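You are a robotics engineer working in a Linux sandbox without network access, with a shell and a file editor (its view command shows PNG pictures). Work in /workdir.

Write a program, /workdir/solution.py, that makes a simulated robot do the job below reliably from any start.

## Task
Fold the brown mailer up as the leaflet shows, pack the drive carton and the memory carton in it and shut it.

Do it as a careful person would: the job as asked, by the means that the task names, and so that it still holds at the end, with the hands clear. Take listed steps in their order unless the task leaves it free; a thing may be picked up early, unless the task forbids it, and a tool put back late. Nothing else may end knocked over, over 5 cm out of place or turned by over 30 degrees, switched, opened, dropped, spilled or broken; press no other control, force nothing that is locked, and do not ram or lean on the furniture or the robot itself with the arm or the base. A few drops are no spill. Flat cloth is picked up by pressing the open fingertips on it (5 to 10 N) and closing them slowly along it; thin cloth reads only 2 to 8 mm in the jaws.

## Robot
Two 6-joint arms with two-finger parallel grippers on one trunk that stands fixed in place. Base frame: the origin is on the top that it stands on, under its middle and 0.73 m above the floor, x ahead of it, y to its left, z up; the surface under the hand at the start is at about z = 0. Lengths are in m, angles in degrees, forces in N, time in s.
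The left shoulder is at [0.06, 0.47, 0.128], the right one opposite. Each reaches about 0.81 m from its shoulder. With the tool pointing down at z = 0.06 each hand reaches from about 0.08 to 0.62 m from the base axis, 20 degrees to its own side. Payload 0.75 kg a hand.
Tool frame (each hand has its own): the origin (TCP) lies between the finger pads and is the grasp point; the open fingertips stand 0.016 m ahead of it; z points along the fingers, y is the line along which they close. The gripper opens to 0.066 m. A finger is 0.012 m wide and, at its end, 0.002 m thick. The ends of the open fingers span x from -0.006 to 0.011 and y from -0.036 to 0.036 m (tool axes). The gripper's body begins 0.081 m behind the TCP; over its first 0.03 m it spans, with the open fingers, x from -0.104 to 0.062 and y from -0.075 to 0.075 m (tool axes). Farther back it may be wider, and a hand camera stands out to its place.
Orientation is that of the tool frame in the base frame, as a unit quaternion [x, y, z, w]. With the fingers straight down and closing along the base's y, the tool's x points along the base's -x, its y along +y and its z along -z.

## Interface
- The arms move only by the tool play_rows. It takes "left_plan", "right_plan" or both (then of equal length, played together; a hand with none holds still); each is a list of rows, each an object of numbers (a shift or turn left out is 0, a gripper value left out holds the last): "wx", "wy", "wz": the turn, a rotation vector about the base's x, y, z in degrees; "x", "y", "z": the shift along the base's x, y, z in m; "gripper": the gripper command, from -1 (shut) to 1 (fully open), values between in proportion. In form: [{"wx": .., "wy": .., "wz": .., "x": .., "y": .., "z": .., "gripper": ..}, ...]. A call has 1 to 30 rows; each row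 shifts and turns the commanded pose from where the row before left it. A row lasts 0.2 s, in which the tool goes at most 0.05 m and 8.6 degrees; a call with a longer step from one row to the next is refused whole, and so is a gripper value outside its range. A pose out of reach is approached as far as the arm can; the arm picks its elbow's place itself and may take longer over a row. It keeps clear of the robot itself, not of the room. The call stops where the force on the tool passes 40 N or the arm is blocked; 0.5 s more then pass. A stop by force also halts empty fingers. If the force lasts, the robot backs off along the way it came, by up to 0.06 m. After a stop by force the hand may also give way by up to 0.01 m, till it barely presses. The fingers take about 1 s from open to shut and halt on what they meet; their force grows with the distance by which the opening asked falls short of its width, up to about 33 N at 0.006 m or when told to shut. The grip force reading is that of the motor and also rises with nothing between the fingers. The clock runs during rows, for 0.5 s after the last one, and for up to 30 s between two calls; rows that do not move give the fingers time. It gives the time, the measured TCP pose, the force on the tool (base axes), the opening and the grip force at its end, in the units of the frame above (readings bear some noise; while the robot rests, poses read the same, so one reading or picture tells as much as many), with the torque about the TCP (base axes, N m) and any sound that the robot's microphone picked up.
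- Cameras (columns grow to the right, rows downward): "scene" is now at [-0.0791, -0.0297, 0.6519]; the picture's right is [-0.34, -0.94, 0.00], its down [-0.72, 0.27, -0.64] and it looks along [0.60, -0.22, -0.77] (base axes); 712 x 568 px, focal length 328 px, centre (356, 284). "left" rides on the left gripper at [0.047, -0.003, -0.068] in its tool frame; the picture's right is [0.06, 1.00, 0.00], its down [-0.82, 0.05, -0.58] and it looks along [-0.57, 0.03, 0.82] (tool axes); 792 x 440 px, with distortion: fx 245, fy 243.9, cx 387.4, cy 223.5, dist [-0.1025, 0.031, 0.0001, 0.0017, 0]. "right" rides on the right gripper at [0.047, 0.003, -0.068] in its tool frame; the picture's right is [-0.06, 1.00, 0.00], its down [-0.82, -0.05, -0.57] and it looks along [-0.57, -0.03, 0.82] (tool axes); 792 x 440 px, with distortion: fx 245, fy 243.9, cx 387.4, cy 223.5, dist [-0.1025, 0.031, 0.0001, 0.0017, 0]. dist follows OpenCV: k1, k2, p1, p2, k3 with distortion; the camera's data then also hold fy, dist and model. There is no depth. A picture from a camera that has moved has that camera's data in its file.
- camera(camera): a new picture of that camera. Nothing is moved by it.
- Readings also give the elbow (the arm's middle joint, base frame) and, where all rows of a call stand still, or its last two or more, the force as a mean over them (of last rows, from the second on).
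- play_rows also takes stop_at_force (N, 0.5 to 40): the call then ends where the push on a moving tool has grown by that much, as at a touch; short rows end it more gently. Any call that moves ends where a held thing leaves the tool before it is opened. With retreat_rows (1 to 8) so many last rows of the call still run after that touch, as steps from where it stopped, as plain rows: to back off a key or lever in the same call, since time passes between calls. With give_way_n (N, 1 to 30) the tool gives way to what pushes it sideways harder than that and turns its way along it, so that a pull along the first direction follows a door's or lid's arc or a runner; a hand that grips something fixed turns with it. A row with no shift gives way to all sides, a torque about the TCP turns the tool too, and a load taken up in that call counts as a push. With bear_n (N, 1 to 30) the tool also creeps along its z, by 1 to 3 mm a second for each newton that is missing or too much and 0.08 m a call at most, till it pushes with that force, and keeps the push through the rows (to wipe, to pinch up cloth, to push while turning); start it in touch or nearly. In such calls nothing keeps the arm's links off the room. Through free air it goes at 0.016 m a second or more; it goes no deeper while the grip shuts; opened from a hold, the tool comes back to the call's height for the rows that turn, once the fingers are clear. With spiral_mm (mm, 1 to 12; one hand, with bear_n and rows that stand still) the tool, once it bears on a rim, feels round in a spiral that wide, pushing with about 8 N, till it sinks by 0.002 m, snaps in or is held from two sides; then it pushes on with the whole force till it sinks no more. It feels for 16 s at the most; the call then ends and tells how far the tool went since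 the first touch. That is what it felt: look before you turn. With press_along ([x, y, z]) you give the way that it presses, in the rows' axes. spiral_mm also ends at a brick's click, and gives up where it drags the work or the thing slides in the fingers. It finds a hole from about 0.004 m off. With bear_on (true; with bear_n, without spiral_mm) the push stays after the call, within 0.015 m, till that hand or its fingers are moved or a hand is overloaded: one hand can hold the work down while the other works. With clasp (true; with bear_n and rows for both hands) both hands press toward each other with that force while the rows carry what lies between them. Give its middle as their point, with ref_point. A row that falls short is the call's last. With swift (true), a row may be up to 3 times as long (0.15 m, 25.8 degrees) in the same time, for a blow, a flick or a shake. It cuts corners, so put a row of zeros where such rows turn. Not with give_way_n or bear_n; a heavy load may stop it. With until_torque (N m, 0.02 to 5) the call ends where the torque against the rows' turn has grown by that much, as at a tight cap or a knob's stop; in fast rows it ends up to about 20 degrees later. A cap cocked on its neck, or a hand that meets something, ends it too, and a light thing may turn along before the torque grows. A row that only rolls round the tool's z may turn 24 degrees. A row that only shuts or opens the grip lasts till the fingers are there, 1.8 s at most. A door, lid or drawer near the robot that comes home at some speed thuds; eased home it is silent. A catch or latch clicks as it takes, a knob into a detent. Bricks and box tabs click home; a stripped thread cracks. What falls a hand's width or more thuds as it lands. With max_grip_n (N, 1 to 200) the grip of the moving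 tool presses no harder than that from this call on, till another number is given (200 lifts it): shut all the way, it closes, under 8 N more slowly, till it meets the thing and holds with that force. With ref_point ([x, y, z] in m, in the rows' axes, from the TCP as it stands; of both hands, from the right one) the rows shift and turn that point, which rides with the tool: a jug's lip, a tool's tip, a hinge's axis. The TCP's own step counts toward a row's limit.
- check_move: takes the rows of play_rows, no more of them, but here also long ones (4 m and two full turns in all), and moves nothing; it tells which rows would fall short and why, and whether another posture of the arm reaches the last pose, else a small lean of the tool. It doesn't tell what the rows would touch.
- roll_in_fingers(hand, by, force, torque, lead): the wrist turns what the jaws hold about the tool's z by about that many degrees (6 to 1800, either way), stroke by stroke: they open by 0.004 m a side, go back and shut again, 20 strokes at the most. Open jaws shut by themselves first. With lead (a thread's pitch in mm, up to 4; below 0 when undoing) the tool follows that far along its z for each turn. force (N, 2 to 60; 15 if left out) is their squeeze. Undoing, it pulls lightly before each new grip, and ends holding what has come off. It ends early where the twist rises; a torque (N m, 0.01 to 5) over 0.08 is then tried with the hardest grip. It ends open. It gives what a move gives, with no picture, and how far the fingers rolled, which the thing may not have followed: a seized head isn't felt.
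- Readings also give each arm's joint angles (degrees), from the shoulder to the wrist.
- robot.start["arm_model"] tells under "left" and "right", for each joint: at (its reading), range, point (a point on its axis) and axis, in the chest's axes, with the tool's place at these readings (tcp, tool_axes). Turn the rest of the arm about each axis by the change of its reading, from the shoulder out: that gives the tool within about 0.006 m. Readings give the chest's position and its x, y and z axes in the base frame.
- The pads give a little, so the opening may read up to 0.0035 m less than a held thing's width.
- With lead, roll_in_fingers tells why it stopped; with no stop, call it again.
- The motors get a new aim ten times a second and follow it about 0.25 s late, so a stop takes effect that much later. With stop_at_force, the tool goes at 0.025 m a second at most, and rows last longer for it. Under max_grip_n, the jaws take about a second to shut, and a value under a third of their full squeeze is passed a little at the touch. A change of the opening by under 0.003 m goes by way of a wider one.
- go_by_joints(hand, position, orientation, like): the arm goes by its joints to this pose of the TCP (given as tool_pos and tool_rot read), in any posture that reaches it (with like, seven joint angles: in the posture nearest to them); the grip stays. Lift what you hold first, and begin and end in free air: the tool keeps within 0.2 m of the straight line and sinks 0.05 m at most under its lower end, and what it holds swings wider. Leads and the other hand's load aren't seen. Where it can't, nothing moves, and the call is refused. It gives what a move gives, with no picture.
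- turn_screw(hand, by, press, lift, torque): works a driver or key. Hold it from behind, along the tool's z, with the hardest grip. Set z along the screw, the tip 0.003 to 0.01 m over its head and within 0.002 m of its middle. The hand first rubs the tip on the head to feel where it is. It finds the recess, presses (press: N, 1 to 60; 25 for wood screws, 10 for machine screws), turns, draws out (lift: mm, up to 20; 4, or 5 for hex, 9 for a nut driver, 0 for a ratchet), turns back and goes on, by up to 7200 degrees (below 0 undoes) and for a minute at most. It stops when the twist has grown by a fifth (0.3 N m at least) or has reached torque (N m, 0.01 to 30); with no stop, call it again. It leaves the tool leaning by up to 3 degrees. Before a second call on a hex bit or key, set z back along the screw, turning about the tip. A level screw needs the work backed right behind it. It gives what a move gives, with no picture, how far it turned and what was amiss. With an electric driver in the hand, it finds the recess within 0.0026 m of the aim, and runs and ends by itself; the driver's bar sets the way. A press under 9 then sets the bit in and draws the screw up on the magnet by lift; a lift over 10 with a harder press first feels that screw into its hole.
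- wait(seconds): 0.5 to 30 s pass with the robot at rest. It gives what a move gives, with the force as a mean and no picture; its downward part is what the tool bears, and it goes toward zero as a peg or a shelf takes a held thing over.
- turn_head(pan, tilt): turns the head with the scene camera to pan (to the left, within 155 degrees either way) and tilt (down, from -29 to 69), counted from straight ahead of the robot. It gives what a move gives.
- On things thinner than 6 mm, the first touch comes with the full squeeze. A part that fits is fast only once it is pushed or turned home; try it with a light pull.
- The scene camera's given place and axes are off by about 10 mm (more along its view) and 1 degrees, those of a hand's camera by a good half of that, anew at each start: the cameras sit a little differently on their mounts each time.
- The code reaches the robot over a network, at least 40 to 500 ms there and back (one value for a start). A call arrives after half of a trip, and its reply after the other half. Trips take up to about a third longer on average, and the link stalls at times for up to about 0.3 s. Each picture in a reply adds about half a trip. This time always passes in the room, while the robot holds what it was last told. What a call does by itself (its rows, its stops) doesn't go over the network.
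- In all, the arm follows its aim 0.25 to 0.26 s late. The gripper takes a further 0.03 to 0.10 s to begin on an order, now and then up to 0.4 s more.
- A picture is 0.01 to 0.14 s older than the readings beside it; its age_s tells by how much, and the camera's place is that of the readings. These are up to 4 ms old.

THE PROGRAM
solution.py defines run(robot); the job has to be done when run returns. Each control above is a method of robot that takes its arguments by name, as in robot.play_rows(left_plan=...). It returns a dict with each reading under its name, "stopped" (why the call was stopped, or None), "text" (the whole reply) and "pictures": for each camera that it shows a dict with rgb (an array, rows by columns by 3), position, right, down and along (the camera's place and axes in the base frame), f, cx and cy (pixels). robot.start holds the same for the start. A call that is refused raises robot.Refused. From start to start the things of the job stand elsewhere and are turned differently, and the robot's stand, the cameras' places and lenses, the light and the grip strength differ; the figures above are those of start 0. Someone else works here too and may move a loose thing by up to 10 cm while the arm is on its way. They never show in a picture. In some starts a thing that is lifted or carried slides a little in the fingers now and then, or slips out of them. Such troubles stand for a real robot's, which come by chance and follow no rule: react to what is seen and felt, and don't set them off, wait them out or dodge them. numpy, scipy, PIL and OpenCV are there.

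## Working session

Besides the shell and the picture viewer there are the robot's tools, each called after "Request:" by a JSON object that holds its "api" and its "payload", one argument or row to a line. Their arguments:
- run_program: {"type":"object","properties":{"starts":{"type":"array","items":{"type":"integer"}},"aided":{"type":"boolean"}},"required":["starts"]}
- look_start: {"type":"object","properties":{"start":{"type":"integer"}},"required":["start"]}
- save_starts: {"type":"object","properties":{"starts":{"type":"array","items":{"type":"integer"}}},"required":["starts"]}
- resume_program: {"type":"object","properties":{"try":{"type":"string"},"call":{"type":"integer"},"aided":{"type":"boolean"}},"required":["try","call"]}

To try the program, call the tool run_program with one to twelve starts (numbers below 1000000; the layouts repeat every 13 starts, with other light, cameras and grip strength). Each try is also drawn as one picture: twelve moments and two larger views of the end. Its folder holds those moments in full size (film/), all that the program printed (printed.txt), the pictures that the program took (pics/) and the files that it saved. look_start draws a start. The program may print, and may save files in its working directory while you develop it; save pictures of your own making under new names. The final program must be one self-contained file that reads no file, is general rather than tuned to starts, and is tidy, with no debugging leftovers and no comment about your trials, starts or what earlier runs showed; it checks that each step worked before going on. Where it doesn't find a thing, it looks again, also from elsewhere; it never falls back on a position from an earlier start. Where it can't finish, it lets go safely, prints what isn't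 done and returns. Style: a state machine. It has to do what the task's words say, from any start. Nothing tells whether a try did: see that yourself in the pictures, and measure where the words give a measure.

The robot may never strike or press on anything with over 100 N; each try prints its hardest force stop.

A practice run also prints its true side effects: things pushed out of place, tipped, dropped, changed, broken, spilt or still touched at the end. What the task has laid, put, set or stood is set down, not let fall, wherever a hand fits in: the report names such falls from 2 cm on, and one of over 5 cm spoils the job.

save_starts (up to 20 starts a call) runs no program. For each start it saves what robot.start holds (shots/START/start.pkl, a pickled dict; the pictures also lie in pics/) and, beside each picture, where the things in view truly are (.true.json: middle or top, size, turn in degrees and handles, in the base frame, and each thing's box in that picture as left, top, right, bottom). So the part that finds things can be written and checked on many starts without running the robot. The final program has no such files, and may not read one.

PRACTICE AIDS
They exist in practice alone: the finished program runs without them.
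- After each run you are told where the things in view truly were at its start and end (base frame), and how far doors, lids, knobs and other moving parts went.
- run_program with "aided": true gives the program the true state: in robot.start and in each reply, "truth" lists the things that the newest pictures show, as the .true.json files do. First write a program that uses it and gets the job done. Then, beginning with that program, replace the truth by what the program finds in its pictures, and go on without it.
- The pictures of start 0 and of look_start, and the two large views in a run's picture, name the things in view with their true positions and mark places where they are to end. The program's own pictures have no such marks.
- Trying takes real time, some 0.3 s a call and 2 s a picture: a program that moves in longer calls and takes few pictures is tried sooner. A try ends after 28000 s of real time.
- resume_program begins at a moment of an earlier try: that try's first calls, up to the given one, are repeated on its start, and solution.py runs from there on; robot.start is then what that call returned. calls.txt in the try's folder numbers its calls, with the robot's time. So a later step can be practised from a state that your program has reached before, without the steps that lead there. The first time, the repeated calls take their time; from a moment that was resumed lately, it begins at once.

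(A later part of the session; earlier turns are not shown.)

```bash
cd /workdir; sed -n 420,740p src/job.py
```

```text
        if exact:
            self.rig.place({hand: poses}, grip={hand: openings}, **options)
        else:
            self.rig.move({hand: poses}, grip={hand: openings}, free=False, **options)

    def roll_inner(self):
        """One finger keeps the outer wall upright while the other rolls the inner wall over and down to its slots."""
        side = self.side
        hand, outer, top, inner = HAND[side], ("outer", side), ("top", side), ("inner", side)
        spread = {**HELD, outer: 3, top: 8, inner: 8}
        clicks = self.rig.clicks
        self.stroke([(self.over(side, position, heading, dip), 0.05) for position, heading, dip in (
            ((20, 190, 40), -95, 55), ((20, 200, 40), -70, 68), ((0, 200, 40), -35, 55))]
                    + [self.span((212, 26), (172, 58), dip=30)], exact=True, tolerance=0.003)
        to_come = 91 - self.shape["tilt"]       # each degree of tilt brings the wall a millimetre along the fingers
        self.stroke([self.span((174, 39), (135, 72), dip=27), self.span((139, 45 + to_come), (102, 81 + to_come))], speed=0.06)
        self.shape.update({outer: 89, top: 4, inner: 3, ("front ear", side): 90, ("back ear", side): 90})
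        self.tip(tilt=90, **({"front": 83} if side < 0 else {}))
        self.stroke([self.span((122, 48), (85, 84)), self.span((102, 50), (64, 85)), self.span((100, 46), (54, 72))], speed=0.04)
        self.look(spread, {top: 60, inner: 13})
        self.stroke([self.span((100, 38), (54, 56)), self.span((100, 25), (63, 35), -12, 26)], speed=0.04)
        self.look(spread, {top: 80, inner: 40})
        self.stroke([self.span((101, 12), (76, 12), -18, 28)], exact=True, speed=0.04, tolerance=0.002)
        self.stroke([self.span((101, 22), (84, 22), -18, 28), self.span((101, 32), (88.5, 32), -18, 28)], speed=0.015)
        self.look(spread, {outer: 90, top: 78, inner: 100})
        if self.rig.clicks < clicks + 2:
            self.seat_tabs()
        self.clicks[side] += self.rig.clicks - clicks
        self.shape.update({outer: 90, top: 80, inner: 100})
        return "hand_over" if side < 0 else "leave_wall"

    def seat_tabs(self):
        """Squeezes the double wall, then leans on it with a light grip: its foot swings over the slots."""
        hand = HAND[self.side]
        self.rig.move({}, grip={hand: 0}, hold=5)
        self.rig.move({}, grip={hand: 0}, hold=5, max_grip_n=10)
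        upright, pivot = self.arms[hand].tool, apply(self.box, (0, self.side * 0.094, 0.045))
        self.rig.move({hand: [turn(self.side * self.box[:3, 0], angle, pivot) @ upright for angle in (5, 10, 15, 19)]},
                      speed=0.02, hold=2, free=False)
        self.rig.move({hand: upright}, grip={hand: 0.02}, hold=3, free=False, max_grip_n=200)

    def hand_over(self):
        """The right hand takes the finished right wall, and stands the mailer up for its left side."""
        self.rig.place({"right": self.over(-1, (-10, 94.5, 14), 0, 30)}, grip={"right": 0.024}, speed=0.06)
        self.rig.move({}, grip={"right": 0}, hold=5)
        require(0.006 < self.arms["right"].opening < 0.012, "the right wall is not double")
        self.rig.move({}, grip={"left": 0.05}, hold=3)
        self.rig.move({"left": backed(self.arms["left"].tool, 80)}, speed=0.08)
        self.rig.move({"left": [self.over(1, (80, 130, 100), -30, 50), self.parked(1)]})
        self.holder = None
        self.look(HELD)
        self.hold(-1, "floor")
        self.carry(tilt=0, sink=2, x=309, y=0, yaw=0)
        self.look(HELD)
        self.done("right wall")
        self.side = 1
        return "fold_ears"

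    def take_wall(self):
        """The right hand takes the finished right wall from above, and brings the box back to the middle."""
        grip = lambda: self.at(-1, (-10, 94.5, 14), pointing(0, 120))
        self.approach(lambda: {"right": [backed(grip(), 150), backed(grip(), 80)]}, grip={"right": 0.045})
        self.rig.place({"right": grip()}, speed=0.06, tolerance=0.003)
        self.rig.move({}, grip={"right": 0}, hold=5)
        require(0.006 < self.arms["right"].opening < 0.012, "the right wall is not gripped")
        self.look(HELD)
        self.hold(-1, "floor")
        if "left wall" not in self.to_do:
            return "set_down"
        self.carry(tilt=0, sink=2, x=309, y=0, yaw=0)
        self.look(HELD)
        return "fold_ears"

    def leave_wall(self):
        """The left hand backs off the finished left wall."""
        self.rig.move({}, grip={"left": 0.055}, hold=2)
        self.look(HELD)
        self.rig.move({"left": [self.over(1, (-5, 95, 35), -5, 28), self.over(1, (15, 95, 90), -5, 30)]}, speed=0.08)
        self.rig.move({"left": [self.over(1, (25, 150, 95), -20, 40), self.over(1, (60, 230, 60), -50, 65)]}, speed=0.1)
        self.look(HELD)
        self.done("left wall")
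        return "set_down"

    def set_down(self):
        """Stands the folded box on the table and lets go of it."""
        self.carry(tilt=0, sink=3, x=255, y=0, yaw=0)
        self.rig.move({}, grip={"right": 0.055}, hold=3)
        self.rig.move({"right": backed(self.arms["right"].tool, 80)}, speed=0.08)
        self.rig.move({"right": self.at(-1, (60, 200, 150), pointing(-60, 75))})
        self.holder = None
        self.look({"x": 10, "y": 8, "yaw": 3, "back": 2, "front": 1}, {"lift": 0, "roll": 0, "tilt": 0, "back": 85, "front": 84, "lid": 0})
        return "press_tabs"

    def press_tabs(self):
        """Presses down each side wall whose tabs have not been heard to click."""
        for side, hand in HAND.items():
            for x in (30, 15):
                if self.clicks[side] >= 2:
                    break
                clicks, finger = self.rig.clicks, pointing(-90, 80)
                self.approach(lambda: {hand: [self.at(side, (60, 170, 130), finger), self.at(side, (x, 93, 110), finger),
                                              self.at(side, (x, 93, 76), finger)]}, grip={hand: 0}, tolerance=0.0015)
                self.rig.move({hand: self.at(side, (x, 93, 50), finger)}, speed=0.03, hold=2)
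                self.rig.move({hand: [self.at(side, (x, 93, 100), finger), self.at(side, (60, 200, 150), finger)]}, speed=0.08, free=False)
                self.clicks[side] += self.rig.clicks - clicks
            require(self.clicks[side] >= 2, f"the tabs of the {hand} wall do not click")
        return "fetch"

    def locate(self, carton, camera):
        place = find_carton(self.eyes.view(camera), carton, 0.004)
        return None if place is None else place @ turn(Z, 180 * (abs((yaw_of(place) - 30 + 180) % 360 - 180) > 90))

    def search(self, name):
        """Looks for a carton from the head, then from the right hand at one lookout after another."""
        place = self.locate(CARTONS[name], "scene")
        for position, heading in (((260, -330, 190), 0), ((290, -20, 170), 0), ((230, -200, 200), 80), ((400, -330, 170), 30)):
            if place is None:
                self.rig.move({"right": placed(position, pointing(heading, 100))}, hold=1)
                place = self.locate(CARTONS[name], "right")
        require(place is not None, f"the {name} is not found")
        return place

    def in_box(self, carton, place):
        """Whether a carton's place lies within the walls of the box."""
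        corners = np.array([(x, y, 0) for x in (-0.5, 0.5) for y in (-0.5, 0.5)]) * [carton.length, carton.width, 0] / 1000
        return place is not None and (np.abs(apply(np.linalg.inv(self.box) @ place, corners))[:, :2] < [0.066, 0.095]).all()

    def fetch(self):
        """The right hand picks the next carton up."""
        self.park(1, -1)
        self.look({**PLACE, "back": 2})
        if apart(self.box, on_table(0.255, 0, 0)) > 45:
            return "take_wall"
        name = self.to_do[0]
        if name not in CARTONS:
            return "fold_wings"
        carton, place = CARTONS[name], self.search(name)
        for height in (130, 60, 60, 60):
            self.rig.place({"right": place @ placed((5, 0, height), DOWN)}, grip={"right": OPEN}, tolerance=0.003)
            before, place = place, self.locate(carton, "right")
            require(place is not None, f"the {name} has been moved")
            if self.in_box(carton, place):
                self.done(name)
                self.withdraw(-1)
                return "fetch"
            if height < 100 and apart(before, place) < 12:
                break
        self.rig.place({"right": place @ placed((15, 0, 30), DOWN)})
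        self.rig.move({"right": place @ placed((15, 0, 6), DOWN)}, speed=0.06)
        self.rig.move({}, grip={"right": 0}, hold=5)
        self.load = place
        require(self.is_loaded(), f"the {name} is not gripped")
        self.rig.move({"right": place @ placed((15, 0, 120), DOWN)})
        return "stow"

    def is_loaded(self):
        return self.load is not None and abs(self.arms["right"].opening * 1000 + 2 - CARTONS[self.to_do[0]].width) < 4

    def stow(self):
        """The right hand sets the carton down in the box, and sees that it lies there."""
        name = self.to_do[0]
        carton = CARTONS[name]
        inside = lambda x, z: self.at(1, (x, carton.place, z), DOWN)
        self.rig.move({"right": self.at(1, (40, -150, 125), pointing(25, 90))})
        require(self.is_loaded(), f"the {name} has slipped out")
        self.approach(lambda: {"right": [inside(30, 100), inside(15, 82)]}, tolerance=0.0015)
        require(self.is_loaded(), f"the {name} has slipped out")
        self.rig.move({"right": inside(15, 40)}, speed=0.05)
        self.rig.place({"right": inside(13, 12)}, speed=0.05)
        self.rig.move({}, grip={"right": carton.width / 1000 + 0.006}, hold=4)
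        self.load = None
        self.rig.move({"right": [inside(15, 50), inside(30, 110)]}, speed=0.08, hold=1)
        self.look(PLACE)
        packed = self.in_box(carton, self.locate(carton, "right"))
        self.rig.move({"right": self.at(-1, (40, 170, 150), pointing(-30, 80))})
        require(packed, f"the {name} does not lie in the box")
        self.done(name)
        return "fetch"

    def put_back(self):
        """Sets the carton in the right hand down where it was picked up."""
        self.rig.move({"right": pose(0.08 * Z) @ self.arms["right"].tool}, speed=0.08)
        self.rig.move({"right": self.load @ placed((15, 0, 120), DOWN)})
        self.rig.place({"right": self.load @ placed((15, 0, 8), DOWN)}, speed=0.06, tolerance=0.003)
        self.rig.move({}, grip={"right": OPEN}, hold=4)
        self.load = None

    def on_wing(self, side, wing, lid, back, reach=31):
        cos, sin = cos_sin(10)
        grasp = placed((-197, 86.8 + reach, HALF), np.array([[sin, 0, cos], [cos, 0, -sin], [0, 1, 0]]))
        return self.box @ mirrored(folded(("wing", 1), {"back": back, "lid": lid, ("wing", 1): wing}) @ grasp, side)

    def fold_wings(self):
        """Each hand grips a wing of the lid and folds it; together they lead the wings into the box."""
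        self.look({**PLACE, "back": 2, "lid": 1})
        back = lambda: self.shape["back"] + self.shape["lid"]
        self.approach(lambda: {HAND[side]: [backed(self.on_wing(side, 0, 0, back(), 60), 110), backed(self.on_wing(side, 0, 0, back()), 45)]
                               for side in HAND}, grip=dict.fromkeys(HANDS, 0.04))
        self.rig.place({HAND[side]: self.on_wing(side, 0, 0, back()) for side in HAND}, speed=0.08, tolerance=0.003)
        self.rig.move({}, grip=dict.fromkeys(HANDS, 0), hold=5)
        require(min(arm.opening for arm in self.arms.values()) > 0.001, "the lid's wings are not gripped")
        self.shape.update(x=232, y=0, yaw=0)
        for rows, speed in ((((0, 0, back()), (25, 0, 84), (50, 0, 84), (72, 0, 84), (94, 0, 84)), 0.08),
                            (((94, 20, 88), (93, 35, 88), (91, 55, 88)), 0.06)):
            self.rig.move({HAND[side]: [self.on_wing(side, *row) for row in rows] for side in HAND}, speed, free=False, hold=1)
        self.look({**PLACE, "back": 1, "lid": 4}, {"back": 87, "lid": 57, ("wing", 1): 88, ("wing", -1): 88})
        require(self.shape["lid"] > 48, "the wings do not go into the box")
        return "fold_flap"

    def leave_wing(self, side):
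        hand = HAND[side]
        self.rig.move({}, grip={hand: 0.036}, hold=3)
        behind = backed(self.arms[hand].goal, 38)
        self.rig.move({hand: behind}, speed=0.06, free=False)
        self.rig.move({hand: pose(side * 0.07 * self.box[:3, 1]) @ behind})

    def on_lid(self, lid, gap):
        return self.at(-1, spot("lid", {"back": 89, "lid": lid}, (-157, 0, -gap)), pointing(-70, 55))

    def on_flap(self, flap, lid, twist=0):
        """The left hand's grip on the flap's end, turned by so many degrees more than the flap."""
        cos, sin = cos_sin(35)
        grip = np.array([-273, 72, HALF])
        grasp = turn(Y, twist, grip / 1000) @ placed(grip, np.array([[cos, 0, -sin], [-sin, 0, -cos], [0, 1, 0]]))
        return self.box @ folded("flap", {"back": 89, "lid": lid, "flap": flap}) @ grasp

    def flap_in_hand(self):
        """The flap's angle, from where the left fingertips are beside the lid."""
        x, _, z = apply(np.linalg.inv(self.box @ folded("lid", self.shape)) @ self.arms["left"].tool, TIP) * 1000
        return np.degrees(np.arctan2(z - HALF, PANELS["flap"][2][0] - x))

    def fold_flap(self):
        """The left hand grips the tuck flap and bends it under the lid, while a right fingertip bears on the lid."""
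        self.leave_wing(1)
        self.hold(-1, "floor")
        self.carry(0.06, x=235, y=5, yaw=-22)
        self.holder = None
        self.rig.move({"left": self.at(1, (40, 190, 170), pointing(-130, 35))}, grip={"left": 0.05})
        self.look({"x": 10, "y": 10, "yaw": 5, "back": 1, "lid": 3})
        lid = self.shape["lid"] + self.shape["back"] - 89
        self.rig.place({"left": [pose(gap * self.box[:3, 1]) @ self.on_flap(0, lid) for gap in (0.08, 0.03)]}, tolerance=0.003)
        self.rig.place({"left": self.on_flap(0, lid)}, speed=0.08)
        self.rig.move({}, grip={"left": 0}, hold=5)
        require(self.arms["left"].opening > 0.001, "the tuck flap is not gripped")
        self.leave_wing(-1)
        self.rig.place({"right": [self.at(-1, (60, 170, 190), pointing(-120, 55)), self.on_lid(lid, 70), self.on_lid(lid, 12)]}, grip={"right": 0})
        self.rig.move({"right": self.on_lid(54, -4)}, speed=0.04)
        self.rig.move({"left": [self.on_flap(flap, 54, flap / 8) for flap in (20, 40, 60, 80)]}, speed=0.08, free=False, hold=1)
        for twist in (12, 18, 24):
            self.rig.move({"left": self.on_flap(104, 54, twist), "right": self.on_lid(54, -4)}, speed=0.04, free=False, hold=2)
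            self.look({**PLACE, "back": 1, "lid": 3}, {"flap": 100})
            self.shape["flap"], self.twist = self.flap_in_hand(), twist
            if self.shape["flap"] > 98:
                return "shut_lid"
        raise Failed("the tuck flap does not bend under the lid")

    def shut_lid(self):
        """Both hands lower the lid until the flap is behind the front wall; then a fingertip presses it home."""
        press = pointing(-100, 40)
        self.rig.move({"left": [self.on_flap(104, lid, self.twist) for lid in (62, 69)],
                       "right": [self.on_lid(lid, -4) for lid in (62, 69)]}, speed=0.03, free=False, hold=2)
        self.rig.move({"left": self.on_flap(94, 69), "right": self.on_lid(72, -5)}, speed=0.03, free=False, grip={"left": 0.01}, hold=3)
        self.rig.move({"left": backed(self.on_flap(94, 69), 45)}, speed=0.05, free=False)
        self.rig.move({"right": self.on_lid(82, -6)}, speed=0.03, free=False, hold=1)
        self.look({**PLACE, "back": 1, "lid": 5}, {"lid": 78}, scan={"flap": range(30, 110, 5)})
        self.rig.place({"left": [self.at(1, (60, 130, 130), press), self.at(1, (40, 60, 115), press)]}, grip={"left": 0}, tolerance=0.004)
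        self.rig.move({"left": self.at(1, (42, 60, 56), press)}, speed=0.04, hold=3)
        self.rig.move({"left": self.at(1, (42, 60, 100), press), "right": self.at(-1, (-25, 0, 110), pointing(-70, 55))}, speed=0.05, free=False)
        self.park(1, -1)
        self.look({**PLACE, "lid": 5}, {"lid": 93, "flap": 84})
        require(self.shape["lid"] > 85, "the lid does not stay shut")
        self.done("lid")
        return "done"

    def clear_hands(self):
        """Takes away the hands that do not hold the mailer."""
        if self.holder and self.arms[self.holder].opening < 0.001:
            self.holder = None
        if self.is_loaded():
            self.put_back()
        self.load = None
        for side, hand in HAND.items():
            if hand != self.holder:
                self.withdraw(side)

    def recover(self):
        """Clears the hands, looks afresh, and picks the state to go on from."""
        self.clear_hands()
        if self.failed == "survey":
            return "survey"
        if self.holder:
            self.look(TIPPED)
            if self.failed in ("raise_side", "roll_inner"):
                return "raise_side"
            if self.failed in ("hand_over", "leave_wall", "set_down"):
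                return self.failed
            self.carry(tilt=0, front=90, sink=0, x=299, y=60 * (self.side < 0), yaw=0)
            self.look({**HELD, "back": 6})
            return "fold_ears" if self.shape.get("back", 0) > 30 else "raise_back"
        if "right wall" in self.to_do:
            self.look({**PLACE, "front": 6, EAR: 6}, {"tilt": 0, "lift": 0, "roll": 0}, scan={"front": range(0, 70, 4), EAR: range(0, 60, 4)})
            return "align"
        self.look({**PLACE, "lid": 5})
        return "take_wall" if "left wall" in self.to_do else "press_tabs"

    def give_up(self):
        """Sets down what the hands hold, and takes them away."""
        self.clear_hands()
        if self.holder:
            self.carry(tilt=0, sink=0, x=280)
            self.holder = None
            self.clear_hands()
        return "done"
```

```bash
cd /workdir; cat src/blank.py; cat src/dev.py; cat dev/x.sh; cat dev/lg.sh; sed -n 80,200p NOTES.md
```

```text
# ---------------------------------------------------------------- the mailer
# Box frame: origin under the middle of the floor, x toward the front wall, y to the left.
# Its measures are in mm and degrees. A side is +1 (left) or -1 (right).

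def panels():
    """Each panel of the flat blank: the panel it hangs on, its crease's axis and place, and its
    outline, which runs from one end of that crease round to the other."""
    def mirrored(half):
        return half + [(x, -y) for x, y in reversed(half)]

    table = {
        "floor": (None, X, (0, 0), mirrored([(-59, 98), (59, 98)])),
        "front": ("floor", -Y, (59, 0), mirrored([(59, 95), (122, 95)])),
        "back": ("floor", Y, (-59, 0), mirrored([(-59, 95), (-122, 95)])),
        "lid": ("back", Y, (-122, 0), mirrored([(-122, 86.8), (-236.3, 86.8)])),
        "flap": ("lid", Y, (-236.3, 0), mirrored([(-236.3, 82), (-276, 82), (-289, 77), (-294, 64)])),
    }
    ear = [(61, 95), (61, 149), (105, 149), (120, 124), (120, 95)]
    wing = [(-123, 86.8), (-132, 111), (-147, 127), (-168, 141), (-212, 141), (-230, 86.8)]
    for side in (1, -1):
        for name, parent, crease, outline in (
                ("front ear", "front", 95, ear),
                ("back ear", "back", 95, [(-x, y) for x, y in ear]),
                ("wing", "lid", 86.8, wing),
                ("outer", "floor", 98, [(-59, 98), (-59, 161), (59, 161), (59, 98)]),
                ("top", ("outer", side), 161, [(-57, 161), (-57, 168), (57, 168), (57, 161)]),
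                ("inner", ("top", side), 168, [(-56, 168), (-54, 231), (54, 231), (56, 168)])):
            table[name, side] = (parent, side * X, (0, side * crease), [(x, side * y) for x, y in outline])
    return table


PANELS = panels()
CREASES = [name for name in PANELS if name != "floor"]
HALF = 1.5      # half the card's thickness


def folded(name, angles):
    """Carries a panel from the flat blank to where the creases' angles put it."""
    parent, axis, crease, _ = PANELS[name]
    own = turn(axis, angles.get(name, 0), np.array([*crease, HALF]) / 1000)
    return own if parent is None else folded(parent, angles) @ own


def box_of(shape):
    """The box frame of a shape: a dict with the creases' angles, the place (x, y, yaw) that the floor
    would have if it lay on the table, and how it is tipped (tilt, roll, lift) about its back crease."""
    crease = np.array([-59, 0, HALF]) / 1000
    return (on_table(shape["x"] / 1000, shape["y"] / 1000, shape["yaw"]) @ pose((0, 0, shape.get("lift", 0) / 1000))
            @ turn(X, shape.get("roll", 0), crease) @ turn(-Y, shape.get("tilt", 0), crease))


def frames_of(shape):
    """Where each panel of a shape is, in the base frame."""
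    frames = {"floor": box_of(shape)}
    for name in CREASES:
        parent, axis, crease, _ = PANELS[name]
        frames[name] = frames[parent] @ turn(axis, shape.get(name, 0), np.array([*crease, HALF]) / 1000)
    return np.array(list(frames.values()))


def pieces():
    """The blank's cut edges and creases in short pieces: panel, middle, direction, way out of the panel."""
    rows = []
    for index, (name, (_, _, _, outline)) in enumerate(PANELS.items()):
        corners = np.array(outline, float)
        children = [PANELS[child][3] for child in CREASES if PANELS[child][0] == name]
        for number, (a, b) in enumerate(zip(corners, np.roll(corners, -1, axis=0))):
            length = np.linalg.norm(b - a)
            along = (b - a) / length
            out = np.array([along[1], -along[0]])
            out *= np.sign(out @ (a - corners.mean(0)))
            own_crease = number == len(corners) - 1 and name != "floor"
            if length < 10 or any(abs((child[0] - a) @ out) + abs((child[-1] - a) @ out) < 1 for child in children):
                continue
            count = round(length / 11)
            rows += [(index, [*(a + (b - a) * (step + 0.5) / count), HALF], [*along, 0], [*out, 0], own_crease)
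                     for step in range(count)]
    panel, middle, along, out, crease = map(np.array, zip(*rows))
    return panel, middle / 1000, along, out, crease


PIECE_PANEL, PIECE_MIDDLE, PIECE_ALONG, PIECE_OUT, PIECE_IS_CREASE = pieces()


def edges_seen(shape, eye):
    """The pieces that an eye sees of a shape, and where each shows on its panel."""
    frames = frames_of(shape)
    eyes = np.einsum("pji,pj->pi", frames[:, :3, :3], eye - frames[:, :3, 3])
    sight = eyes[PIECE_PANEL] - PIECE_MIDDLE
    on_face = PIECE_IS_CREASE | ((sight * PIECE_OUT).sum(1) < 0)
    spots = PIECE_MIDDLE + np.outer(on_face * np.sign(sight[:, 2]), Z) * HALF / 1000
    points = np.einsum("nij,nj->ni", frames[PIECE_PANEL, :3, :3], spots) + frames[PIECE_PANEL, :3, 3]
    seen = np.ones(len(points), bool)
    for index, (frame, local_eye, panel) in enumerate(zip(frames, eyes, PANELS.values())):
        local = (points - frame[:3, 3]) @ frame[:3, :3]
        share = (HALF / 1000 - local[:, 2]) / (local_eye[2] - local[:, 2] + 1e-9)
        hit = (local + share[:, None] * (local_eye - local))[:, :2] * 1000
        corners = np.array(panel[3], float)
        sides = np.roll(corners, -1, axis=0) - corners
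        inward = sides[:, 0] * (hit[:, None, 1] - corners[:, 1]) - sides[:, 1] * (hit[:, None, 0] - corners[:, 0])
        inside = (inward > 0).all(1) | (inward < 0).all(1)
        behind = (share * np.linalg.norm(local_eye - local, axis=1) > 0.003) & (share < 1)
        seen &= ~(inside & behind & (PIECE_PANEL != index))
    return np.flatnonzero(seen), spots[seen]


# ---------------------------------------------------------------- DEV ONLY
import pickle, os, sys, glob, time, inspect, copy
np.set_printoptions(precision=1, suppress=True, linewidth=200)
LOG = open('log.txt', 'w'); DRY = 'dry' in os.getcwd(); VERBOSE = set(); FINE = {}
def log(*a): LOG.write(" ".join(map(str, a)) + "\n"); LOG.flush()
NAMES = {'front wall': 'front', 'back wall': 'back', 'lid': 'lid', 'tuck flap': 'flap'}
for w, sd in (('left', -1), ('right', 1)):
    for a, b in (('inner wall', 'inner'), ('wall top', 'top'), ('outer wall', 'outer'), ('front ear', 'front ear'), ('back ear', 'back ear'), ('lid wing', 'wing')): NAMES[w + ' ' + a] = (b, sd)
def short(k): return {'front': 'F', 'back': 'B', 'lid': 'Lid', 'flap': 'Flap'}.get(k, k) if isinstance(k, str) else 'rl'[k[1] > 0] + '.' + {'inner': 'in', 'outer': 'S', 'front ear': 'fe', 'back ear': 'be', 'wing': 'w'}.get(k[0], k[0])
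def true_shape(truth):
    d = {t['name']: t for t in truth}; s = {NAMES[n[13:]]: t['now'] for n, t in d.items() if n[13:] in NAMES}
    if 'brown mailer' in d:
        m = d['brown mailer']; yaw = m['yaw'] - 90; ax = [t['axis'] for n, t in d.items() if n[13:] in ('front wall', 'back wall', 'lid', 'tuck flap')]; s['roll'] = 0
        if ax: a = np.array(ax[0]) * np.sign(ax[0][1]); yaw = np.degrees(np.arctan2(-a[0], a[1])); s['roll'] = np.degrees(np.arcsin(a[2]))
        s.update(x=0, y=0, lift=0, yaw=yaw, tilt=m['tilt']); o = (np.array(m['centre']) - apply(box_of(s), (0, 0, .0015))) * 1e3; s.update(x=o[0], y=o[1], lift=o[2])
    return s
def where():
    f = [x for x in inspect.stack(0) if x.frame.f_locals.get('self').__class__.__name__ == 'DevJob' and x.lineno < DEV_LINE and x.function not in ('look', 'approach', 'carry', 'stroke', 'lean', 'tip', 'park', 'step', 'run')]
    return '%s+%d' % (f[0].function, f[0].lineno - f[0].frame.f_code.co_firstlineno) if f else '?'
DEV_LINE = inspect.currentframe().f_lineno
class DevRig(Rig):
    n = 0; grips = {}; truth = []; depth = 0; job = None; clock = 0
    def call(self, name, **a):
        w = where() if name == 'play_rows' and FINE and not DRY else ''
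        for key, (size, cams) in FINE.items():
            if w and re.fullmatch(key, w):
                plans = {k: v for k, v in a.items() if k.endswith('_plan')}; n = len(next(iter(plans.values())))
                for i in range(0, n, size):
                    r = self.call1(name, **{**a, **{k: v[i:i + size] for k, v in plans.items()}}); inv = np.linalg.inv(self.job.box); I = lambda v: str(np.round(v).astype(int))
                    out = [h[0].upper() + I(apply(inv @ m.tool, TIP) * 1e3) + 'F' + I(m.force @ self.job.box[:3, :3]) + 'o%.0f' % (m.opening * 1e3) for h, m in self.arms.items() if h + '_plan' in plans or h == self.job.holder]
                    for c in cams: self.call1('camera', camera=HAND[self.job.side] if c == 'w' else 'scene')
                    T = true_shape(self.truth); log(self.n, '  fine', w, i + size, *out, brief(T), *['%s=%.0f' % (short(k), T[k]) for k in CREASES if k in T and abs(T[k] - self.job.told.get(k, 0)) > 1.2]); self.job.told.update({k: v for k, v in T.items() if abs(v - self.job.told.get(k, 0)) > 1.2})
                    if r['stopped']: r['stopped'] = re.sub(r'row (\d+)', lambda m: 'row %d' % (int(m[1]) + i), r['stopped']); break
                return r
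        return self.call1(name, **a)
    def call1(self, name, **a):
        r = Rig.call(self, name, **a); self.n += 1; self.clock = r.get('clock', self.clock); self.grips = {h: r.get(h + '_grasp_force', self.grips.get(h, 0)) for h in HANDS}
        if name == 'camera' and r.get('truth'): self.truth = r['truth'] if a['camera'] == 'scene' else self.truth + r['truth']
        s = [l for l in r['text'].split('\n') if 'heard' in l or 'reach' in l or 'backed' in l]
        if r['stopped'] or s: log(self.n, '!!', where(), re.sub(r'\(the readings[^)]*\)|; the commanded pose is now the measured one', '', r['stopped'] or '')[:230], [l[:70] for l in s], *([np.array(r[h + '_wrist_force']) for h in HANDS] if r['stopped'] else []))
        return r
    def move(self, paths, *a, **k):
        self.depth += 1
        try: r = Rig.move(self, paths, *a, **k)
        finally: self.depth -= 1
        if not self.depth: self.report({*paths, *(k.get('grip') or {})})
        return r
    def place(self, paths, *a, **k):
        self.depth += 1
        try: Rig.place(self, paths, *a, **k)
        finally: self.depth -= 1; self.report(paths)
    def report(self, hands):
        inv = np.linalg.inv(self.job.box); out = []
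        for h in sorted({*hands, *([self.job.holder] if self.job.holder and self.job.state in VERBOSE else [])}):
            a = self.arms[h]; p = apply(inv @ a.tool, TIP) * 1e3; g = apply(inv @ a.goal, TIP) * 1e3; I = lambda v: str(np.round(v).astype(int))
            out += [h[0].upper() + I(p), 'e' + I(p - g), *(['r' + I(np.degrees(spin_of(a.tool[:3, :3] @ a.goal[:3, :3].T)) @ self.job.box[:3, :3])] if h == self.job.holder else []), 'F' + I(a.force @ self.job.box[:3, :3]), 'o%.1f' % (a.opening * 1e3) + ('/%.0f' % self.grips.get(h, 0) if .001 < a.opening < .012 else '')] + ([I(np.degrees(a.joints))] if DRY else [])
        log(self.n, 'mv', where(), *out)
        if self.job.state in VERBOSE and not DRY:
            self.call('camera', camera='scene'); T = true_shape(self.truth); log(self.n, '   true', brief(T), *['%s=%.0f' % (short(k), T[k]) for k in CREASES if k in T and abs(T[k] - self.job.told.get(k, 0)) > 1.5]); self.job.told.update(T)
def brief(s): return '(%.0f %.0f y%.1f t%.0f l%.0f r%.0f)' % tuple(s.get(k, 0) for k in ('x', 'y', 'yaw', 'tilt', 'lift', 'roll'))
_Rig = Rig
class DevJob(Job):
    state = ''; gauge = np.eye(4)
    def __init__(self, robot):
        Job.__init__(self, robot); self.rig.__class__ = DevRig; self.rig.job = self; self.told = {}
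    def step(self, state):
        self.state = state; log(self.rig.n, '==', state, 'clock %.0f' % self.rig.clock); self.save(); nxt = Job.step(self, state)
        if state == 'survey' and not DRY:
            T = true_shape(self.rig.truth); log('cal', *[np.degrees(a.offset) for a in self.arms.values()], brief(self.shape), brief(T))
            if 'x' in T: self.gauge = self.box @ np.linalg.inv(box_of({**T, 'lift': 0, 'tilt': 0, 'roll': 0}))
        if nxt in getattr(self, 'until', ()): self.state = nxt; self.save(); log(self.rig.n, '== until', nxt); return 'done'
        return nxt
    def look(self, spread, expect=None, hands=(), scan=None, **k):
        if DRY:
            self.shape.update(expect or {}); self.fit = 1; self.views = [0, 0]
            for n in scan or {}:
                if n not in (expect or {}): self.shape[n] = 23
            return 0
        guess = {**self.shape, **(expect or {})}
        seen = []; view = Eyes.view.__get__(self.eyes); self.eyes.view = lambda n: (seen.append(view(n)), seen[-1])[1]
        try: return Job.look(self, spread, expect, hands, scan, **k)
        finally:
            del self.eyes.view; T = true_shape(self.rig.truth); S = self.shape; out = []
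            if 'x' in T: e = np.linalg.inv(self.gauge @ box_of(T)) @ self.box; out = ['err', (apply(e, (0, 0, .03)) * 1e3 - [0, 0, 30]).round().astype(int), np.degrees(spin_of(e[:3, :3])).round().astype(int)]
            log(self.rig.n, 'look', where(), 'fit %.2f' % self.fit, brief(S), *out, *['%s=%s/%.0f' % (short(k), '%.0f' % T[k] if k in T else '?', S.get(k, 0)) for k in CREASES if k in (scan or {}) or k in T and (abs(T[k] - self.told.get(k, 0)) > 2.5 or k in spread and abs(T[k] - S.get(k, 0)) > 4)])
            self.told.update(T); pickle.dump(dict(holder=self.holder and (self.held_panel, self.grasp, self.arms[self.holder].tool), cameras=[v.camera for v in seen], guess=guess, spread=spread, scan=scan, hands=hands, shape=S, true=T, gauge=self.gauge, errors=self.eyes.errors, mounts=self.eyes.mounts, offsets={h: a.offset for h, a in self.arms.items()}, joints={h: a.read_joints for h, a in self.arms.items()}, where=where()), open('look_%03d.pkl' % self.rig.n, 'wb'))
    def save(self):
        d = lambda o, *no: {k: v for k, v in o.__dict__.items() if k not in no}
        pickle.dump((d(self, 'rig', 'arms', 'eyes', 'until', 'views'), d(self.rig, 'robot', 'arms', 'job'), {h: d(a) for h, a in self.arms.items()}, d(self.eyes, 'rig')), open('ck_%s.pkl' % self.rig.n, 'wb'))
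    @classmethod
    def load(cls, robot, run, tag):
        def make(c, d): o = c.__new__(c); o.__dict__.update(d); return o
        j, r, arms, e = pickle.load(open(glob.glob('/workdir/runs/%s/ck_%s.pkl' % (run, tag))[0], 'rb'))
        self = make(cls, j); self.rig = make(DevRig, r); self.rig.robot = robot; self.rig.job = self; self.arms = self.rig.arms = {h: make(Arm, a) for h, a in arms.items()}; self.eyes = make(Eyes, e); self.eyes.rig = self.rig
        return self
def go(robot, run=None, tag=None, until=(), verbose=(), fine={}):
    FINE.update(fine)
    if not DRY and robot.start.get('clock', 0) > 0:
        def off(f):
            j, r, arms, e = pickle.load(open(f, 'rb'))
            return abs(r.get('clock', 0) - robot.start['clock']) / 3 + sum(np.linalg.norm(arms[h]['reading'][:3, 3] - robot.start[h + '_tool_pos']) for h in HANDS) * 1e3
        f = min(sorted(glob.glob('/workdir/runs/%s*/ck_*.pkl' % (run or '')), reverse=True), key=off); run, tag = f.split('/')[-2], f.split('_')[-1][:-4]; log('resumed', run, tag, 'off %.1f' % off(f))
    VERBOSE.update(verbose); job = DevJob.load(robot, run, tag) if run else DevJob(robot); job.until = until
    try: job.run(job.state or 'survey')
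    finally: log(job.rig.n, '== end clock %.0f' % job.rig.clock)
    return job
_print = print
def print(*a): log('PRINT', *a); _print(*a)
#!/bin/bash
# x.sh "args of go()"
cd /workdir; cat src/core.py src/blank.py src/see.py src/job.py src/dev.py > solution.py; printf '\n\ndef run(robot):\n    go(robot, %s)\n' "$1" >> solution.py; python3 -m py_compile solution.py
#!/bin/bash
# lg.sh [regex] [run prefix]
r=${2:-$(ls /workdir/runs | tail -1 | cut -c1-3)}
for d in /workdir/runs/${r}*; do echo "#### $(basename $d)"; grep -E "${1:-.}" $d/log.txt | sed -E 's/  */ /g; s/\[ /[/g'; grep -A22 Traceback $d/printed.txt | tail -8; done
```

```bash
cd /workdir; cat src/see.py
```

```text
# ---------------------------------------------------------------- seeing

WAYS = 12      # so many directions of edges are told apart


@lru_cache(maxsize=None)
def edge_filters(size, width):
    """Spectra of filters, one for each direction: the real part answers to a line, the other to a step."""
    v, u = np.meshgrid(*(np.fft.fftfreq(count, width / count) for count in size), indexing="ij")
    filters = []
    for angle in np.arange(WAYS) * np.pi / WAYS:
        along, across = u * np.cos(angle) + v * np.sin(angle), v * np.cos(angle) - u * np.sin(angle)
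        bell = np.exp(-np.minimum(across ** 2 / 2 + along ** 2 / 12, 50))
        step, line = bell * np.sin(1.6 * across), bell * np.cos(1.6 * across)
        step -= 0.5 * bell * across * (step * across).sum() / (bell * across ** 2).sum()
        line -= bell * line.sum() / bell.sum()
        filters.append(fft2(np.complex64(line / np.abs(line).sum() + 1j * step / np.abs(step).sum())))
    return filters


def camera_of(picture):
    axes = np.c_[picture["right"], picture["down"], picture["along"]]
    return pose(picture["position"], Rotation.from_matrix(axes).as_matrix())


class View:
    """A picture, with maps of how well an edge of card in each direction would explain each pixel."""

    def __init__(self, picture):
        self.picture, self.rgb = picture, picture["rgb"]
        self.given = self.camera = camera_of(picture)
        logs = np.log(self.rgb.astype(np.float32) + 6)
        light, warmth = (logs[..., 0] + logs[..., 1]) / 2, logs[..., 0] - logs[..., 2]
        soft_light, soft_warmth = cv2.GaussianBlur(light, (0, 0), 1), cv2.GaussianBlur(warmth, (0, 0), 1)
        warm = soft_warmth > 0.55 * np.percentile(soft_warmth, 85)
        dark = soft_light < np.median(light[warm]) - np.where(warm, 1.1, 0.55)
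        hidden = cv2.dilate(cv2.morphologyEx(np.uint8(dark), cv2.MORPH_OPEN, np.ones((3, 3))), np.ones((9, 9))) > 0
        bare = cv2.dilate(np.uint8(warm), np.ones((3, 3))) == 0
        lit = warm & (soft_light > np.median(light[warm]) - 0.3)
        self.brown = ~lit & (soft_warmth > np.median(soft_warmth[lit]) + 0.08)      # the card's outer face
        width = 1.7 if "dist" in picture else 1.2
        size = tuple(next_fast_len(count) for count in light.shape)
        light, warmth = fft2(light, size), fft2(warmth, size)
        energy = np.array([np.sqrt(np.abs(ifft2(light * fine)) ** 2 + ifft2(warmth * coarse).imag ** 2)
                           for fine, coarse in zip(edge_filters(size, width), edge_filters(size, 1.7 * width))])
        energy = energy[:, :warm.shape[0], :warm.shape[1]]
        self.hidden = np.pad(hidden[5:-5, 5:-5], 5, constant_values=True)
        usual = np.median(energy[:, ::3, ::3][:, (warm & ~self.hidden)[::3, ::3]])
        self.energy = np.uint8(np.minimum(energy * (8 / usual * ~(self.hidden | bare)).astype(np.float32), 255))
        self.maps = {}

    def worth(self, blur):
        """Log odds of an edge within so many pixels, in 64ths and from -2 on."""
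        if blur not in self.maps:
            odds = np.uint8(128 + 64 * np.log(np.clip(np.arange(256) / (16 + 0.8 * blur), 0.6, 4)))
            layers = [cv2.LUT(cv2.dilate(layer, np.ones((blur // 2 * 2 + 1,) * 2)), odds) for layer in self.energy]
            self.maps[blur] = np.array([cv2.GaussianBlur(np.where(self.hidden, np.uint8(128), layer), (0, 0), 0.5 + 0.6 * blur)
                                        for layer in layers])
        return self.maps[blur]

    def project(self, points):
        """Pixels of points given in the camera's frame."""
        picture = self.picture
        depth = np.maximum(points[..., 2], 1e-3)
        x, y = points[..., 0] / depth, points[..., 1] / depth
        if "dist" in picture:
            k1, k2, p1, p2 = map(float, picture["dist"][:4])
            square = x * x + y * y
            radial = 1 + k1 * square + k2 * square ** 2
            x, y = (x * radial + 2 * p1 * x * y + p2 * (square + 2 * x * x),
                    y * radial + 2 * p2 * x * y + p1 * (square + 2 * y * y))
        return np.stack([picture["f"] * x + picture["cx"], picture.get("fy", picture["f"]) * y + picture["cy"]], -1)

    def on_level(self, pixels, height):
        """Where on a level plane the pixels lie; far away for those above the horizon."""
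        picture = self.picture
        lens = np.array([[picture["f"], 0, picture["cx"]], [0, picture.get("fy", picture["f"]), picture["cy"]], [0, 0, 1]])
        rays = cv2.undistortPoints(pixels[:, None], lens, np.array(picture.get("dist", np.zeros(5)), float))[:, 0]
        rays = np.c_[rays, np.ones(len(rays))] @ self.camera[:3, :3].T
        return self.camera[:2, 3] + rays[:, :2] * (height - self.camera[2, 3]) / np.minimum(rays[:, 2:], -1e-3)


class Sketch:
    """The edges that one view should show, and how they move with the unknowns."""

    def __init__(self, view, models, steps):
        """models: the shape and the camera's pose as they stand, then after a step in each unknown."""
        self.view = view
        shape, camera = models[0]
        seen, spots = edges_seen(shape, camera[:3, 3])

        def in_camera(frames, camera, spots):
            frames = (np.linalg.inv(camera) @ frames)[PIECE_PANEL[seen]]
            return np.einsum("nij,nj->ni", frames[:, :3, :3], spots) + frames[:, :3, 3]

        frames = frames_of(shape)
        points = in_camera(frames, camera, spots)
        pixels = view.project(points)
        along = view.project(in_camera(frames, camera, spots + 0.005 * PIECE_ALONG[seen])) - pixels
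        length = np.linalg.norm(along, axis=1)
        size = np.array(view.rgb.shape[1::-1])
        keep = (points[:, 2] > 0.03) & (length > 0.8) & (np.abs(pixels - size / 2) < size / 2 + 30).all(1)
        moved = [in_camera(frames if other is shape else frames_of(other), eye, spots) for other, eye in models[1:]]
        self.slopes = np.float32((np.reshape(moved, (len(moved), len(points), 3)) - points)[:, keep] / steps)
        self.points, self.panels = np.float32(points[keep]), PIECE_PANEL[seen][keep]
        along = along[keep] / length[keep, None]
        self.across = along[:, ::-1] * [-1, 1]
        self.ways = np.round(np.arctan2(along[:, 1], along[:, 0]) / np.pi * WAYS).astype(int) % WAYS
        beside, ahead = (np.abs(pixels[keep] @ way.T - (pixels[keep] * way).sum(1)) for way in (self.across, along))
        self.shares = 1 / np.float32((beside < 2.5) & (ahead < 1.1 * length[keep]) & (np.abs(along @ along.T) > 0.95)).sum(1)

    def pixels(self, changes):
        return self.view.project(self.points + np.tensordot(np.float32(changes), self.slopes, 1))

    def worth(self, changes, blur):
        """How well each piece fits the picture after each of the changes; pieces that coincide share their worth."""
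        maps = self.view.worth(blur)
        u, v = np.moveaxis(np.clip(self.pixels(changes) + 0.5, 0, np.float32(maps.shape[:0:-1]) - 1).astype(int), -1, 0)
        return (maps[self.ways, v, u] / np.float32(64) - 2) * self.shares

    def nearest_edges(self, reach):
        """For each piece the strongest edge within reach, in pixels across it, and a weight for it."""
        offsets = np.arange(-reach - 1, reach + 1.1)
        spots = self.view.project(self.points)[:, None] + offsets[:, None] * self.across[:, None]
        profile = np.zeros(spots.shape[:2])
        for way in set(self.ways):
            u, v = np.moveaxis(spots[self.ways == way], -1, 0)
            profile[self.ways == way] = map_coordinates(self.view.energy[way], [v, u], float, order=1) / 8
        low, peak, high = profile[:, :-2], profile[:, 1:-1], profile[:, 2:]
        is_peak = (peak >= low) & (peak >= high) & (np.minimum(low, high) > 0)
        best = np.arange(len(peak)), (is_peak * np.minimum(peak, 8) / (1 + (offsets[1:-1] / reach) ** 2)).argmax(1)
        low, peak, high = low[best], peak[best], high[best]
        shift = offsets[1:-1][best[1]] + 0.5 * (low - high) / np.minimum(low - 2 * peak + high, -1e-6)
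        return shift * is_peak[best], is_peak[best] * np.clip((peak - 1.5) / 3, 0, 1)


def sketches(views, model, values):
    """model(values) gives the shape and the camera's pose for each view; values count standard deviations."""
    step = 0.02
    models = [model(values)] + [model(values + step * unit) for unit in np.eye(len(values))]
    return [Sketch(view, [each[index] for each in models], step) for index, view in enumerate(views)]


def linearised(misfits, values):
    """The misfits at some values, and how they grow with each."""
    here = misfits(values)
    return here, np.transpose([misfits(values + 0.1 * unit) - here for unit in np.eye(len(values))]) / 0.1


def no_misfits(_):
    return np.zeros(0)


def search(views, model, values, blurs, width=1.0, misfits=no_misfits, count=1500):
    """Evolves a crowd of guesses toward the values that fit the pictures best."""
    random = np.random.default_rng(0)
    scatter = width * np.eye(len(values))
    for blur in blurs:
        drawn, origin = sketches(views, model, values), values
        here, growth = linearised(misfits, values)
        for _ in range(3):
            crowd = values + random.standard_normal((count, len(values))) @ scatter
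            worth = sum(sketch.worth(crowd - origin, blur).sum(1) for sketch in drawn) - (crowd ** 2).sum(1)
            worth -= ((here + (crowd - origin) @ growth.T) ** 2).sum(1)
            best = crowd[np.argsort(-worth)[:count // 40]]
            weights = np.log(len(best) + 1) - np.log(np.arange(len(best)) + 1)
            values = weights @ best / weights.sum()
            spread = np.cov((best - values).T).reshape(scatter.shape)
            scatter = np.linalg.cholesky(0.75 * spread + 0.25 * scatter.T @ scatter).T
    return values


def refine(views, model, values, reaches=(3, 2, 2), misfits=no_misfits):
    """Draws the model onto the nearest edges."""
    for reach in reaches:
        slopes, shifts, weights = [], [], []
        for sketch in sketches(views, model, values):
            shift, weight = sketch.nearest_edges(reach)
            moves = sketch.pixels(0.1 * np.eye(len(values))) - sketch.view.project(sketch.points)
            slopes.append((moves * sketch.across).sum(2).T / 0.1)
            shifts.append(shift)
            weights.append(weight)
        slopes, shifts, weights = map(np.concatenate, (slopes, shifts, weights))
        here, growth = linearised(misfits, values)
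        change = np.zeros(len(values))
        for _ in range(8):
            trust = 0.5 * weights / (1 + ((shifts - slopes @ change) / (0.4 * reach)) ** 2)
            normal = slopes.T @ (trust[:, None] * slopes) + growth.T @ growth + np.eye(len(values))
            change = np.linalg.solve(normal, slopes.T @ (trust * shifts) - growth.T @ here - values)
        values = values + change
    return values


def evidence(views, shape, blur=0):
    """The log odds that the views show a shape."""
    return sum(Sketch(view, [(shape, view.camera)], 1).worth(np.zeros(0), blur).sum() for view in views)


def agreement(views, shape):
    """About 1 where the views show the shape, and near 0 where they do not."""
    drawn = [Sketch(view, [(shape, view.camera)], 1) for view in views]
    count = sum(sketch.shares[sketch.worth(np.zeros(0), 0) != 0].sum() for sketch in drawn)
    return evidence(views, shape) / max(count, 35)


def brown_cover(view, shape, name):
    """How many more pixels within a panel's outline have the colour of the card's outer face than not."""
    corners = np.array([(x, y, HALF) for x, y in PANELS[name][3]]) / 1000
    pixels = view.project(apply(np.linalg.inv(view.camera) @ box_of(shape) @ folded(name, shape), corners))
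    within = cv2.fillPoly(np.zeros(view.brown.shape, np.uint8), [np.int32(pixels.round())], 1) > 0
    return view.brown[within].sum() - (~view.brown & ~view.hidden)[within].sum()


def fit_shape(views, shape, spread, doubts=no_misfits):
    """The shape near the given one that fits the views, and a score for it. Spread tells how far each
    measure may be off; doubts gives a shape's misfits with what else is known, in standard deviations."""
    def varied(values):
        return {**shape, **{name: shape.get(name, 0) + value * spread[name] for name, value in zip(spread, values)}}

    def model(values):
        other = varied(values)
        return [(other, view.camera) for view in views]

    def misfits(values):
        return doubts(varied(values))

    start = least_squares(lambda values: np.r_[values, misfits(values)], np.zeros(len(spread)), ftol=0.01).x
    fits = [refine(views, model, values, misfits=misfits)
            for values in (start, search(views, model, start, (7, 4, 3, 2), 1.3, misfits), search(views, model, start, (3, 2), 0.7, misfits))]
    scores = [evidence(views, varied(values)) - (np.r_[values, misfits(values)] ** 2).sum() for values in fits]
    return varied(fits[np.argmax(scores)]), max(scores)


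def hunt_shape(views, shape, reach, swing):
    """The likeliest places of a shape anywhere within reach (mm) and swing (degrees) of the given one."""
    steps = np.arange(-reach, reach + 1, 7.0)
    shifts = np.array([(x, y) for x in steps for y in steps])
    found = []
    for yaw in shape["yaw"] + np.arange(-swing, swing + 1, 3.0):
        turned = {**shape, "yaw": yaw}
        models = [turned, {**turned, "x": shape["x"] + 1}, {**turned, "y": shape["y"] + 1}]
        worth = sum(Sketch(view, [(each, view.camera) for each in models], 1).worth(shifts, 3).sum(1) for view in views)
        x, y = shifts[worth.argmax()]
        found.append((worth.max(), {**turned, "x": shape["x"] + x, "y": shape["y"] + y}))
    return [each for _, each in sorted(found, key=lambda pair: -pair[0])[:3]]


def carton_pixels(view, carton):
    """The pixels (u, v) of the largest patch in a carton's colour, with those of its white label."""
    hue, saturation, value = np.moveaxis(cv2.cvtColor(cv2.GaussianBlur(view.rgb, (0, 0), 0.7), cv2.COLOR_RGB2HSV), -1, 0)
    tinted = np.abs(hue.astype(int) - carton.hue) < 20
    colour = cv2.medianBlur(np.uint8(tinted & (saturation > 95) & (value > 25)), 3)
    white = (saturation < 100) & (value > 0.8 * np.percentile(value, 85))
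    _, patches = cv2.connectedComponents(cv2.morphologyEx(colour | white, cv2.MORPH_CLOSE, np.ones((5, 5))))
    v, u = np.nonzero(colour)
    near = np.linalg.norm(view.on_level(np.c_[u, v] + 0.0, 0) - [0.25, -0.1], axis=1) < 0.5 if len(u) else []
    counts = np.bincount(patches[v, u][near], minlength=1)
    v, u = np.nonzero((patches == counts.argmax()) & (counts.max() > 40))
    return np.c_[u, v] + 0.0


def find_carton(view, carton, level):
    """The frame of a carton's foot, x along it, from its outline; None if the view does not show it whole."""
    pixels, top, eye = carton_pixels(view, carton), level + carton.height / 1000, view.camera[:3, 3]
    if not len(pixels):
        return None
    points = view.on_level(pixels, top) * 1000
    ways = np.transpose(cos_sin(np.arange(0, 360, 7.5)))
    inner = (np.abs(pixels - np.divide(view.rgb.shape[1::-1], 2)) < np.divide(view.rgb.shape[1::-1], 2) - 3).all(1)
    ways = ways[inner[(points @ ways.T).argmax(0)]]         # where the picture's border does not cut the outline
    reach = (points @ ways.T).max(0)
    corners = np.array([(x, y, 0) for x in (-0.5, 0.5) for y in (-0.5, 0.5)]) * [carton.length, carton.width, 0]

    def misses(place):
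        upper = apply(turn(Z, place[2]), corners)[:, :2] + place[:2]
        lower = upper + (1000 * eye[:2] - upper) * (top - level) / (eye[2] - level)
        return (np.r_[upper, lower] @ ways.T).max(0) - reach

    if len(ways) < 24:
        return None
    middle, size, yaw = cv2.minAreaRect(np.float32(points))
    fit = least_squares(misses, (*middle, yaw + 90 * (size[1] > size[0])), loss="soft_l1")
    if np.abs(fit.fun).mean() > 2 + 2500 * eye[2] / view.picture["f"]:
        return None
    return pose((0, 0, level)) @ on_table(*fit.x[:2] / 1000, fit.x[2])


def nudge(values, shift, degrees):
    """A small move, from six values that count so many mm and degrees."""
    return pose(values[:3] * shift / 1000, spin(np.radians(values[3:6] * degrees)))


def fingertip_corners(views):
    """Pixels of the two corners of each open fingertip."""
    light = np.median([view.rgb.max(2) for view in views], 0).astype(np.float32)
    light = cv2.resize(light, None, fx=4, fy=4)[400:1040, 800:2340]
    dark = np.uint8(light < np.mean(np.percentile(light, [10, 70])))
    fingers = sorted(cv2.findContours(dark, cv2.RETR_EXTERNAL, cv2.CHAIN_APPROX_NONE)[0], key=cv2.contourArea)[-2:]
    if len(fingers) < 2:
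        raise Failed("the fingertips do not show in the hand's pictures")
    corners = []
    for finger, inward in zip(sorted(fingers, key=lambda finger: finger[:, 0, 0].mean()), (1, -1)):
        finger = finger[:, 0] + [800, 400]
        corners += [finger[np.argmax(finger @ [0.45 * inward, -1])], finger[np.argmax(finger @ [inward, 0.1])]]
    return (np.array(corners) + 0.5) / 4 - 0.5


class Eyes:
    """The three cameras, and what is known of their errors."""
    FINGERTIPS = np.array([(x, y, 0.016) for y in (-0.033, 0.033) for x in (0.008, -0.002)])

    def __init__(self, rig):
        self.rig = rig
        self.mounts = {hand: np.linalg.inv(arm.reading) @ camera_of(rig.robot.start["pictures"][hand])
                       for hand, arm in rig.arms.items()}
        self.errors = {name: np.eye(4) for name in ("scene", *HANDS)}

    def view(self, name):
        view = View(self.rig.call("camera", camera=name)["pictures"][name])
        view.name = name
        if name in HANDS:
            arm = self.rig.arms[name]
            view.joints = arm.solve(view.given @ np.linalg.inv(self.mounts[name]), arm.read_joints)
        view.camera = self.camera(view, {hand: arm.offset for hand, arm in self.rig.arms.items()}, self.errors)
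        return view

    def camera(self, view, offsets, errors):
        if view.name not in HANDS:
            return view.given @ errors[view.name]
        tool = self.rig.arms[view.name].chain(view.joints + offsets[view.name])[0]
        return tool @ self.mounts[view.name] @ errors[view.name]

    def calibrate(self, views, blank):
        """Finds the errors of joints and cameras from views of the flat blank, and gives its place."""
        def unpack(values):
            shape = {name: blank[name] + value * size for name, value, size in zip(("x", "y", "yaw"), values, (12, 12, 2))}
            offsets = {hand: np.radians(part * [1, 1, 1, 2, 2, 3.5]) for hand, part in zip(HANDS, values[3:15].reshape(2, 6))}
            errors = {name: nudge(part, size, size / 9) for name, part, size in zip(self.errors, values[15:].reshape(3, 6), (9, 5, 5))}
            return shape, offsets, errors

        def model(values):
            shape, offsets, errors = unpack(values)
            return [(shape, self.camera(view, offsets, errors)) for view in views]

        def fingertip_misses(values):
            errors = unpack(values)[2]
            return np.ravel([view.project(apply(np.linalg.inv(self.mounts[hand] @ errors[hand]), self.FINGERTIPS)) - pixels
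                             for hand, (view, pixels) in fingertips.items()])

        def misses(values):
            apart = [np.linalg.inv(found) @ np.linalg.inv(box_of(shape)) @ camera for found, (shape, camera) in zip(alone, model(values))]
            return np.r_[np.ravel([np.r_[each[:3, 3] / 0.002, spin_of(each[:3, :3]) / 0.007] for each in apart]),
                         fingertip_misses(values), values / 2]

        by_hand = {hand: [view for view in views if view.name == hand] for hand in HANDS}
        fingertips = {hand: (own[0], fingertip_corners(own)) for hand, own in by_hand.items()}
        alone = [np.linalg.inv(box_of(blank)) @ self.register(view, blank) for view in views]
        values = least_squares(misses, np.zeros(33), loss="cauchy", f_scale=2, ftol=1e-3).x
        values = refine(views, model, values, (5, 3, 2, 2), lambda values: 2.5 * fingertip_misses(values))
        shape, offsets, self.errors = unpack(values)
        for hand, arm in self.rig.arms.items():
            arm.offset = offsets[hand]
            arm.aim = arm.joints
        for view in views:
            view.camera = self.camera(view, offsets, self.errors)
        return shape

    @staticmethod
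    def register(view, shape):
        """Where the camera must be for one view to show the shape."""
        blurs, degrees = ((20, 12, 7, 4), 2.5) if view.name in HANDS else ((5, 3), 0.7)

        def model(values):
            return [(shape, view.camera @ nudge(values, 9, degrees))]

        values = refine([view], model, search([view], model, np.zeros(6), blurs))
        view.maps.clear()
        return model(values)[0][1]
```

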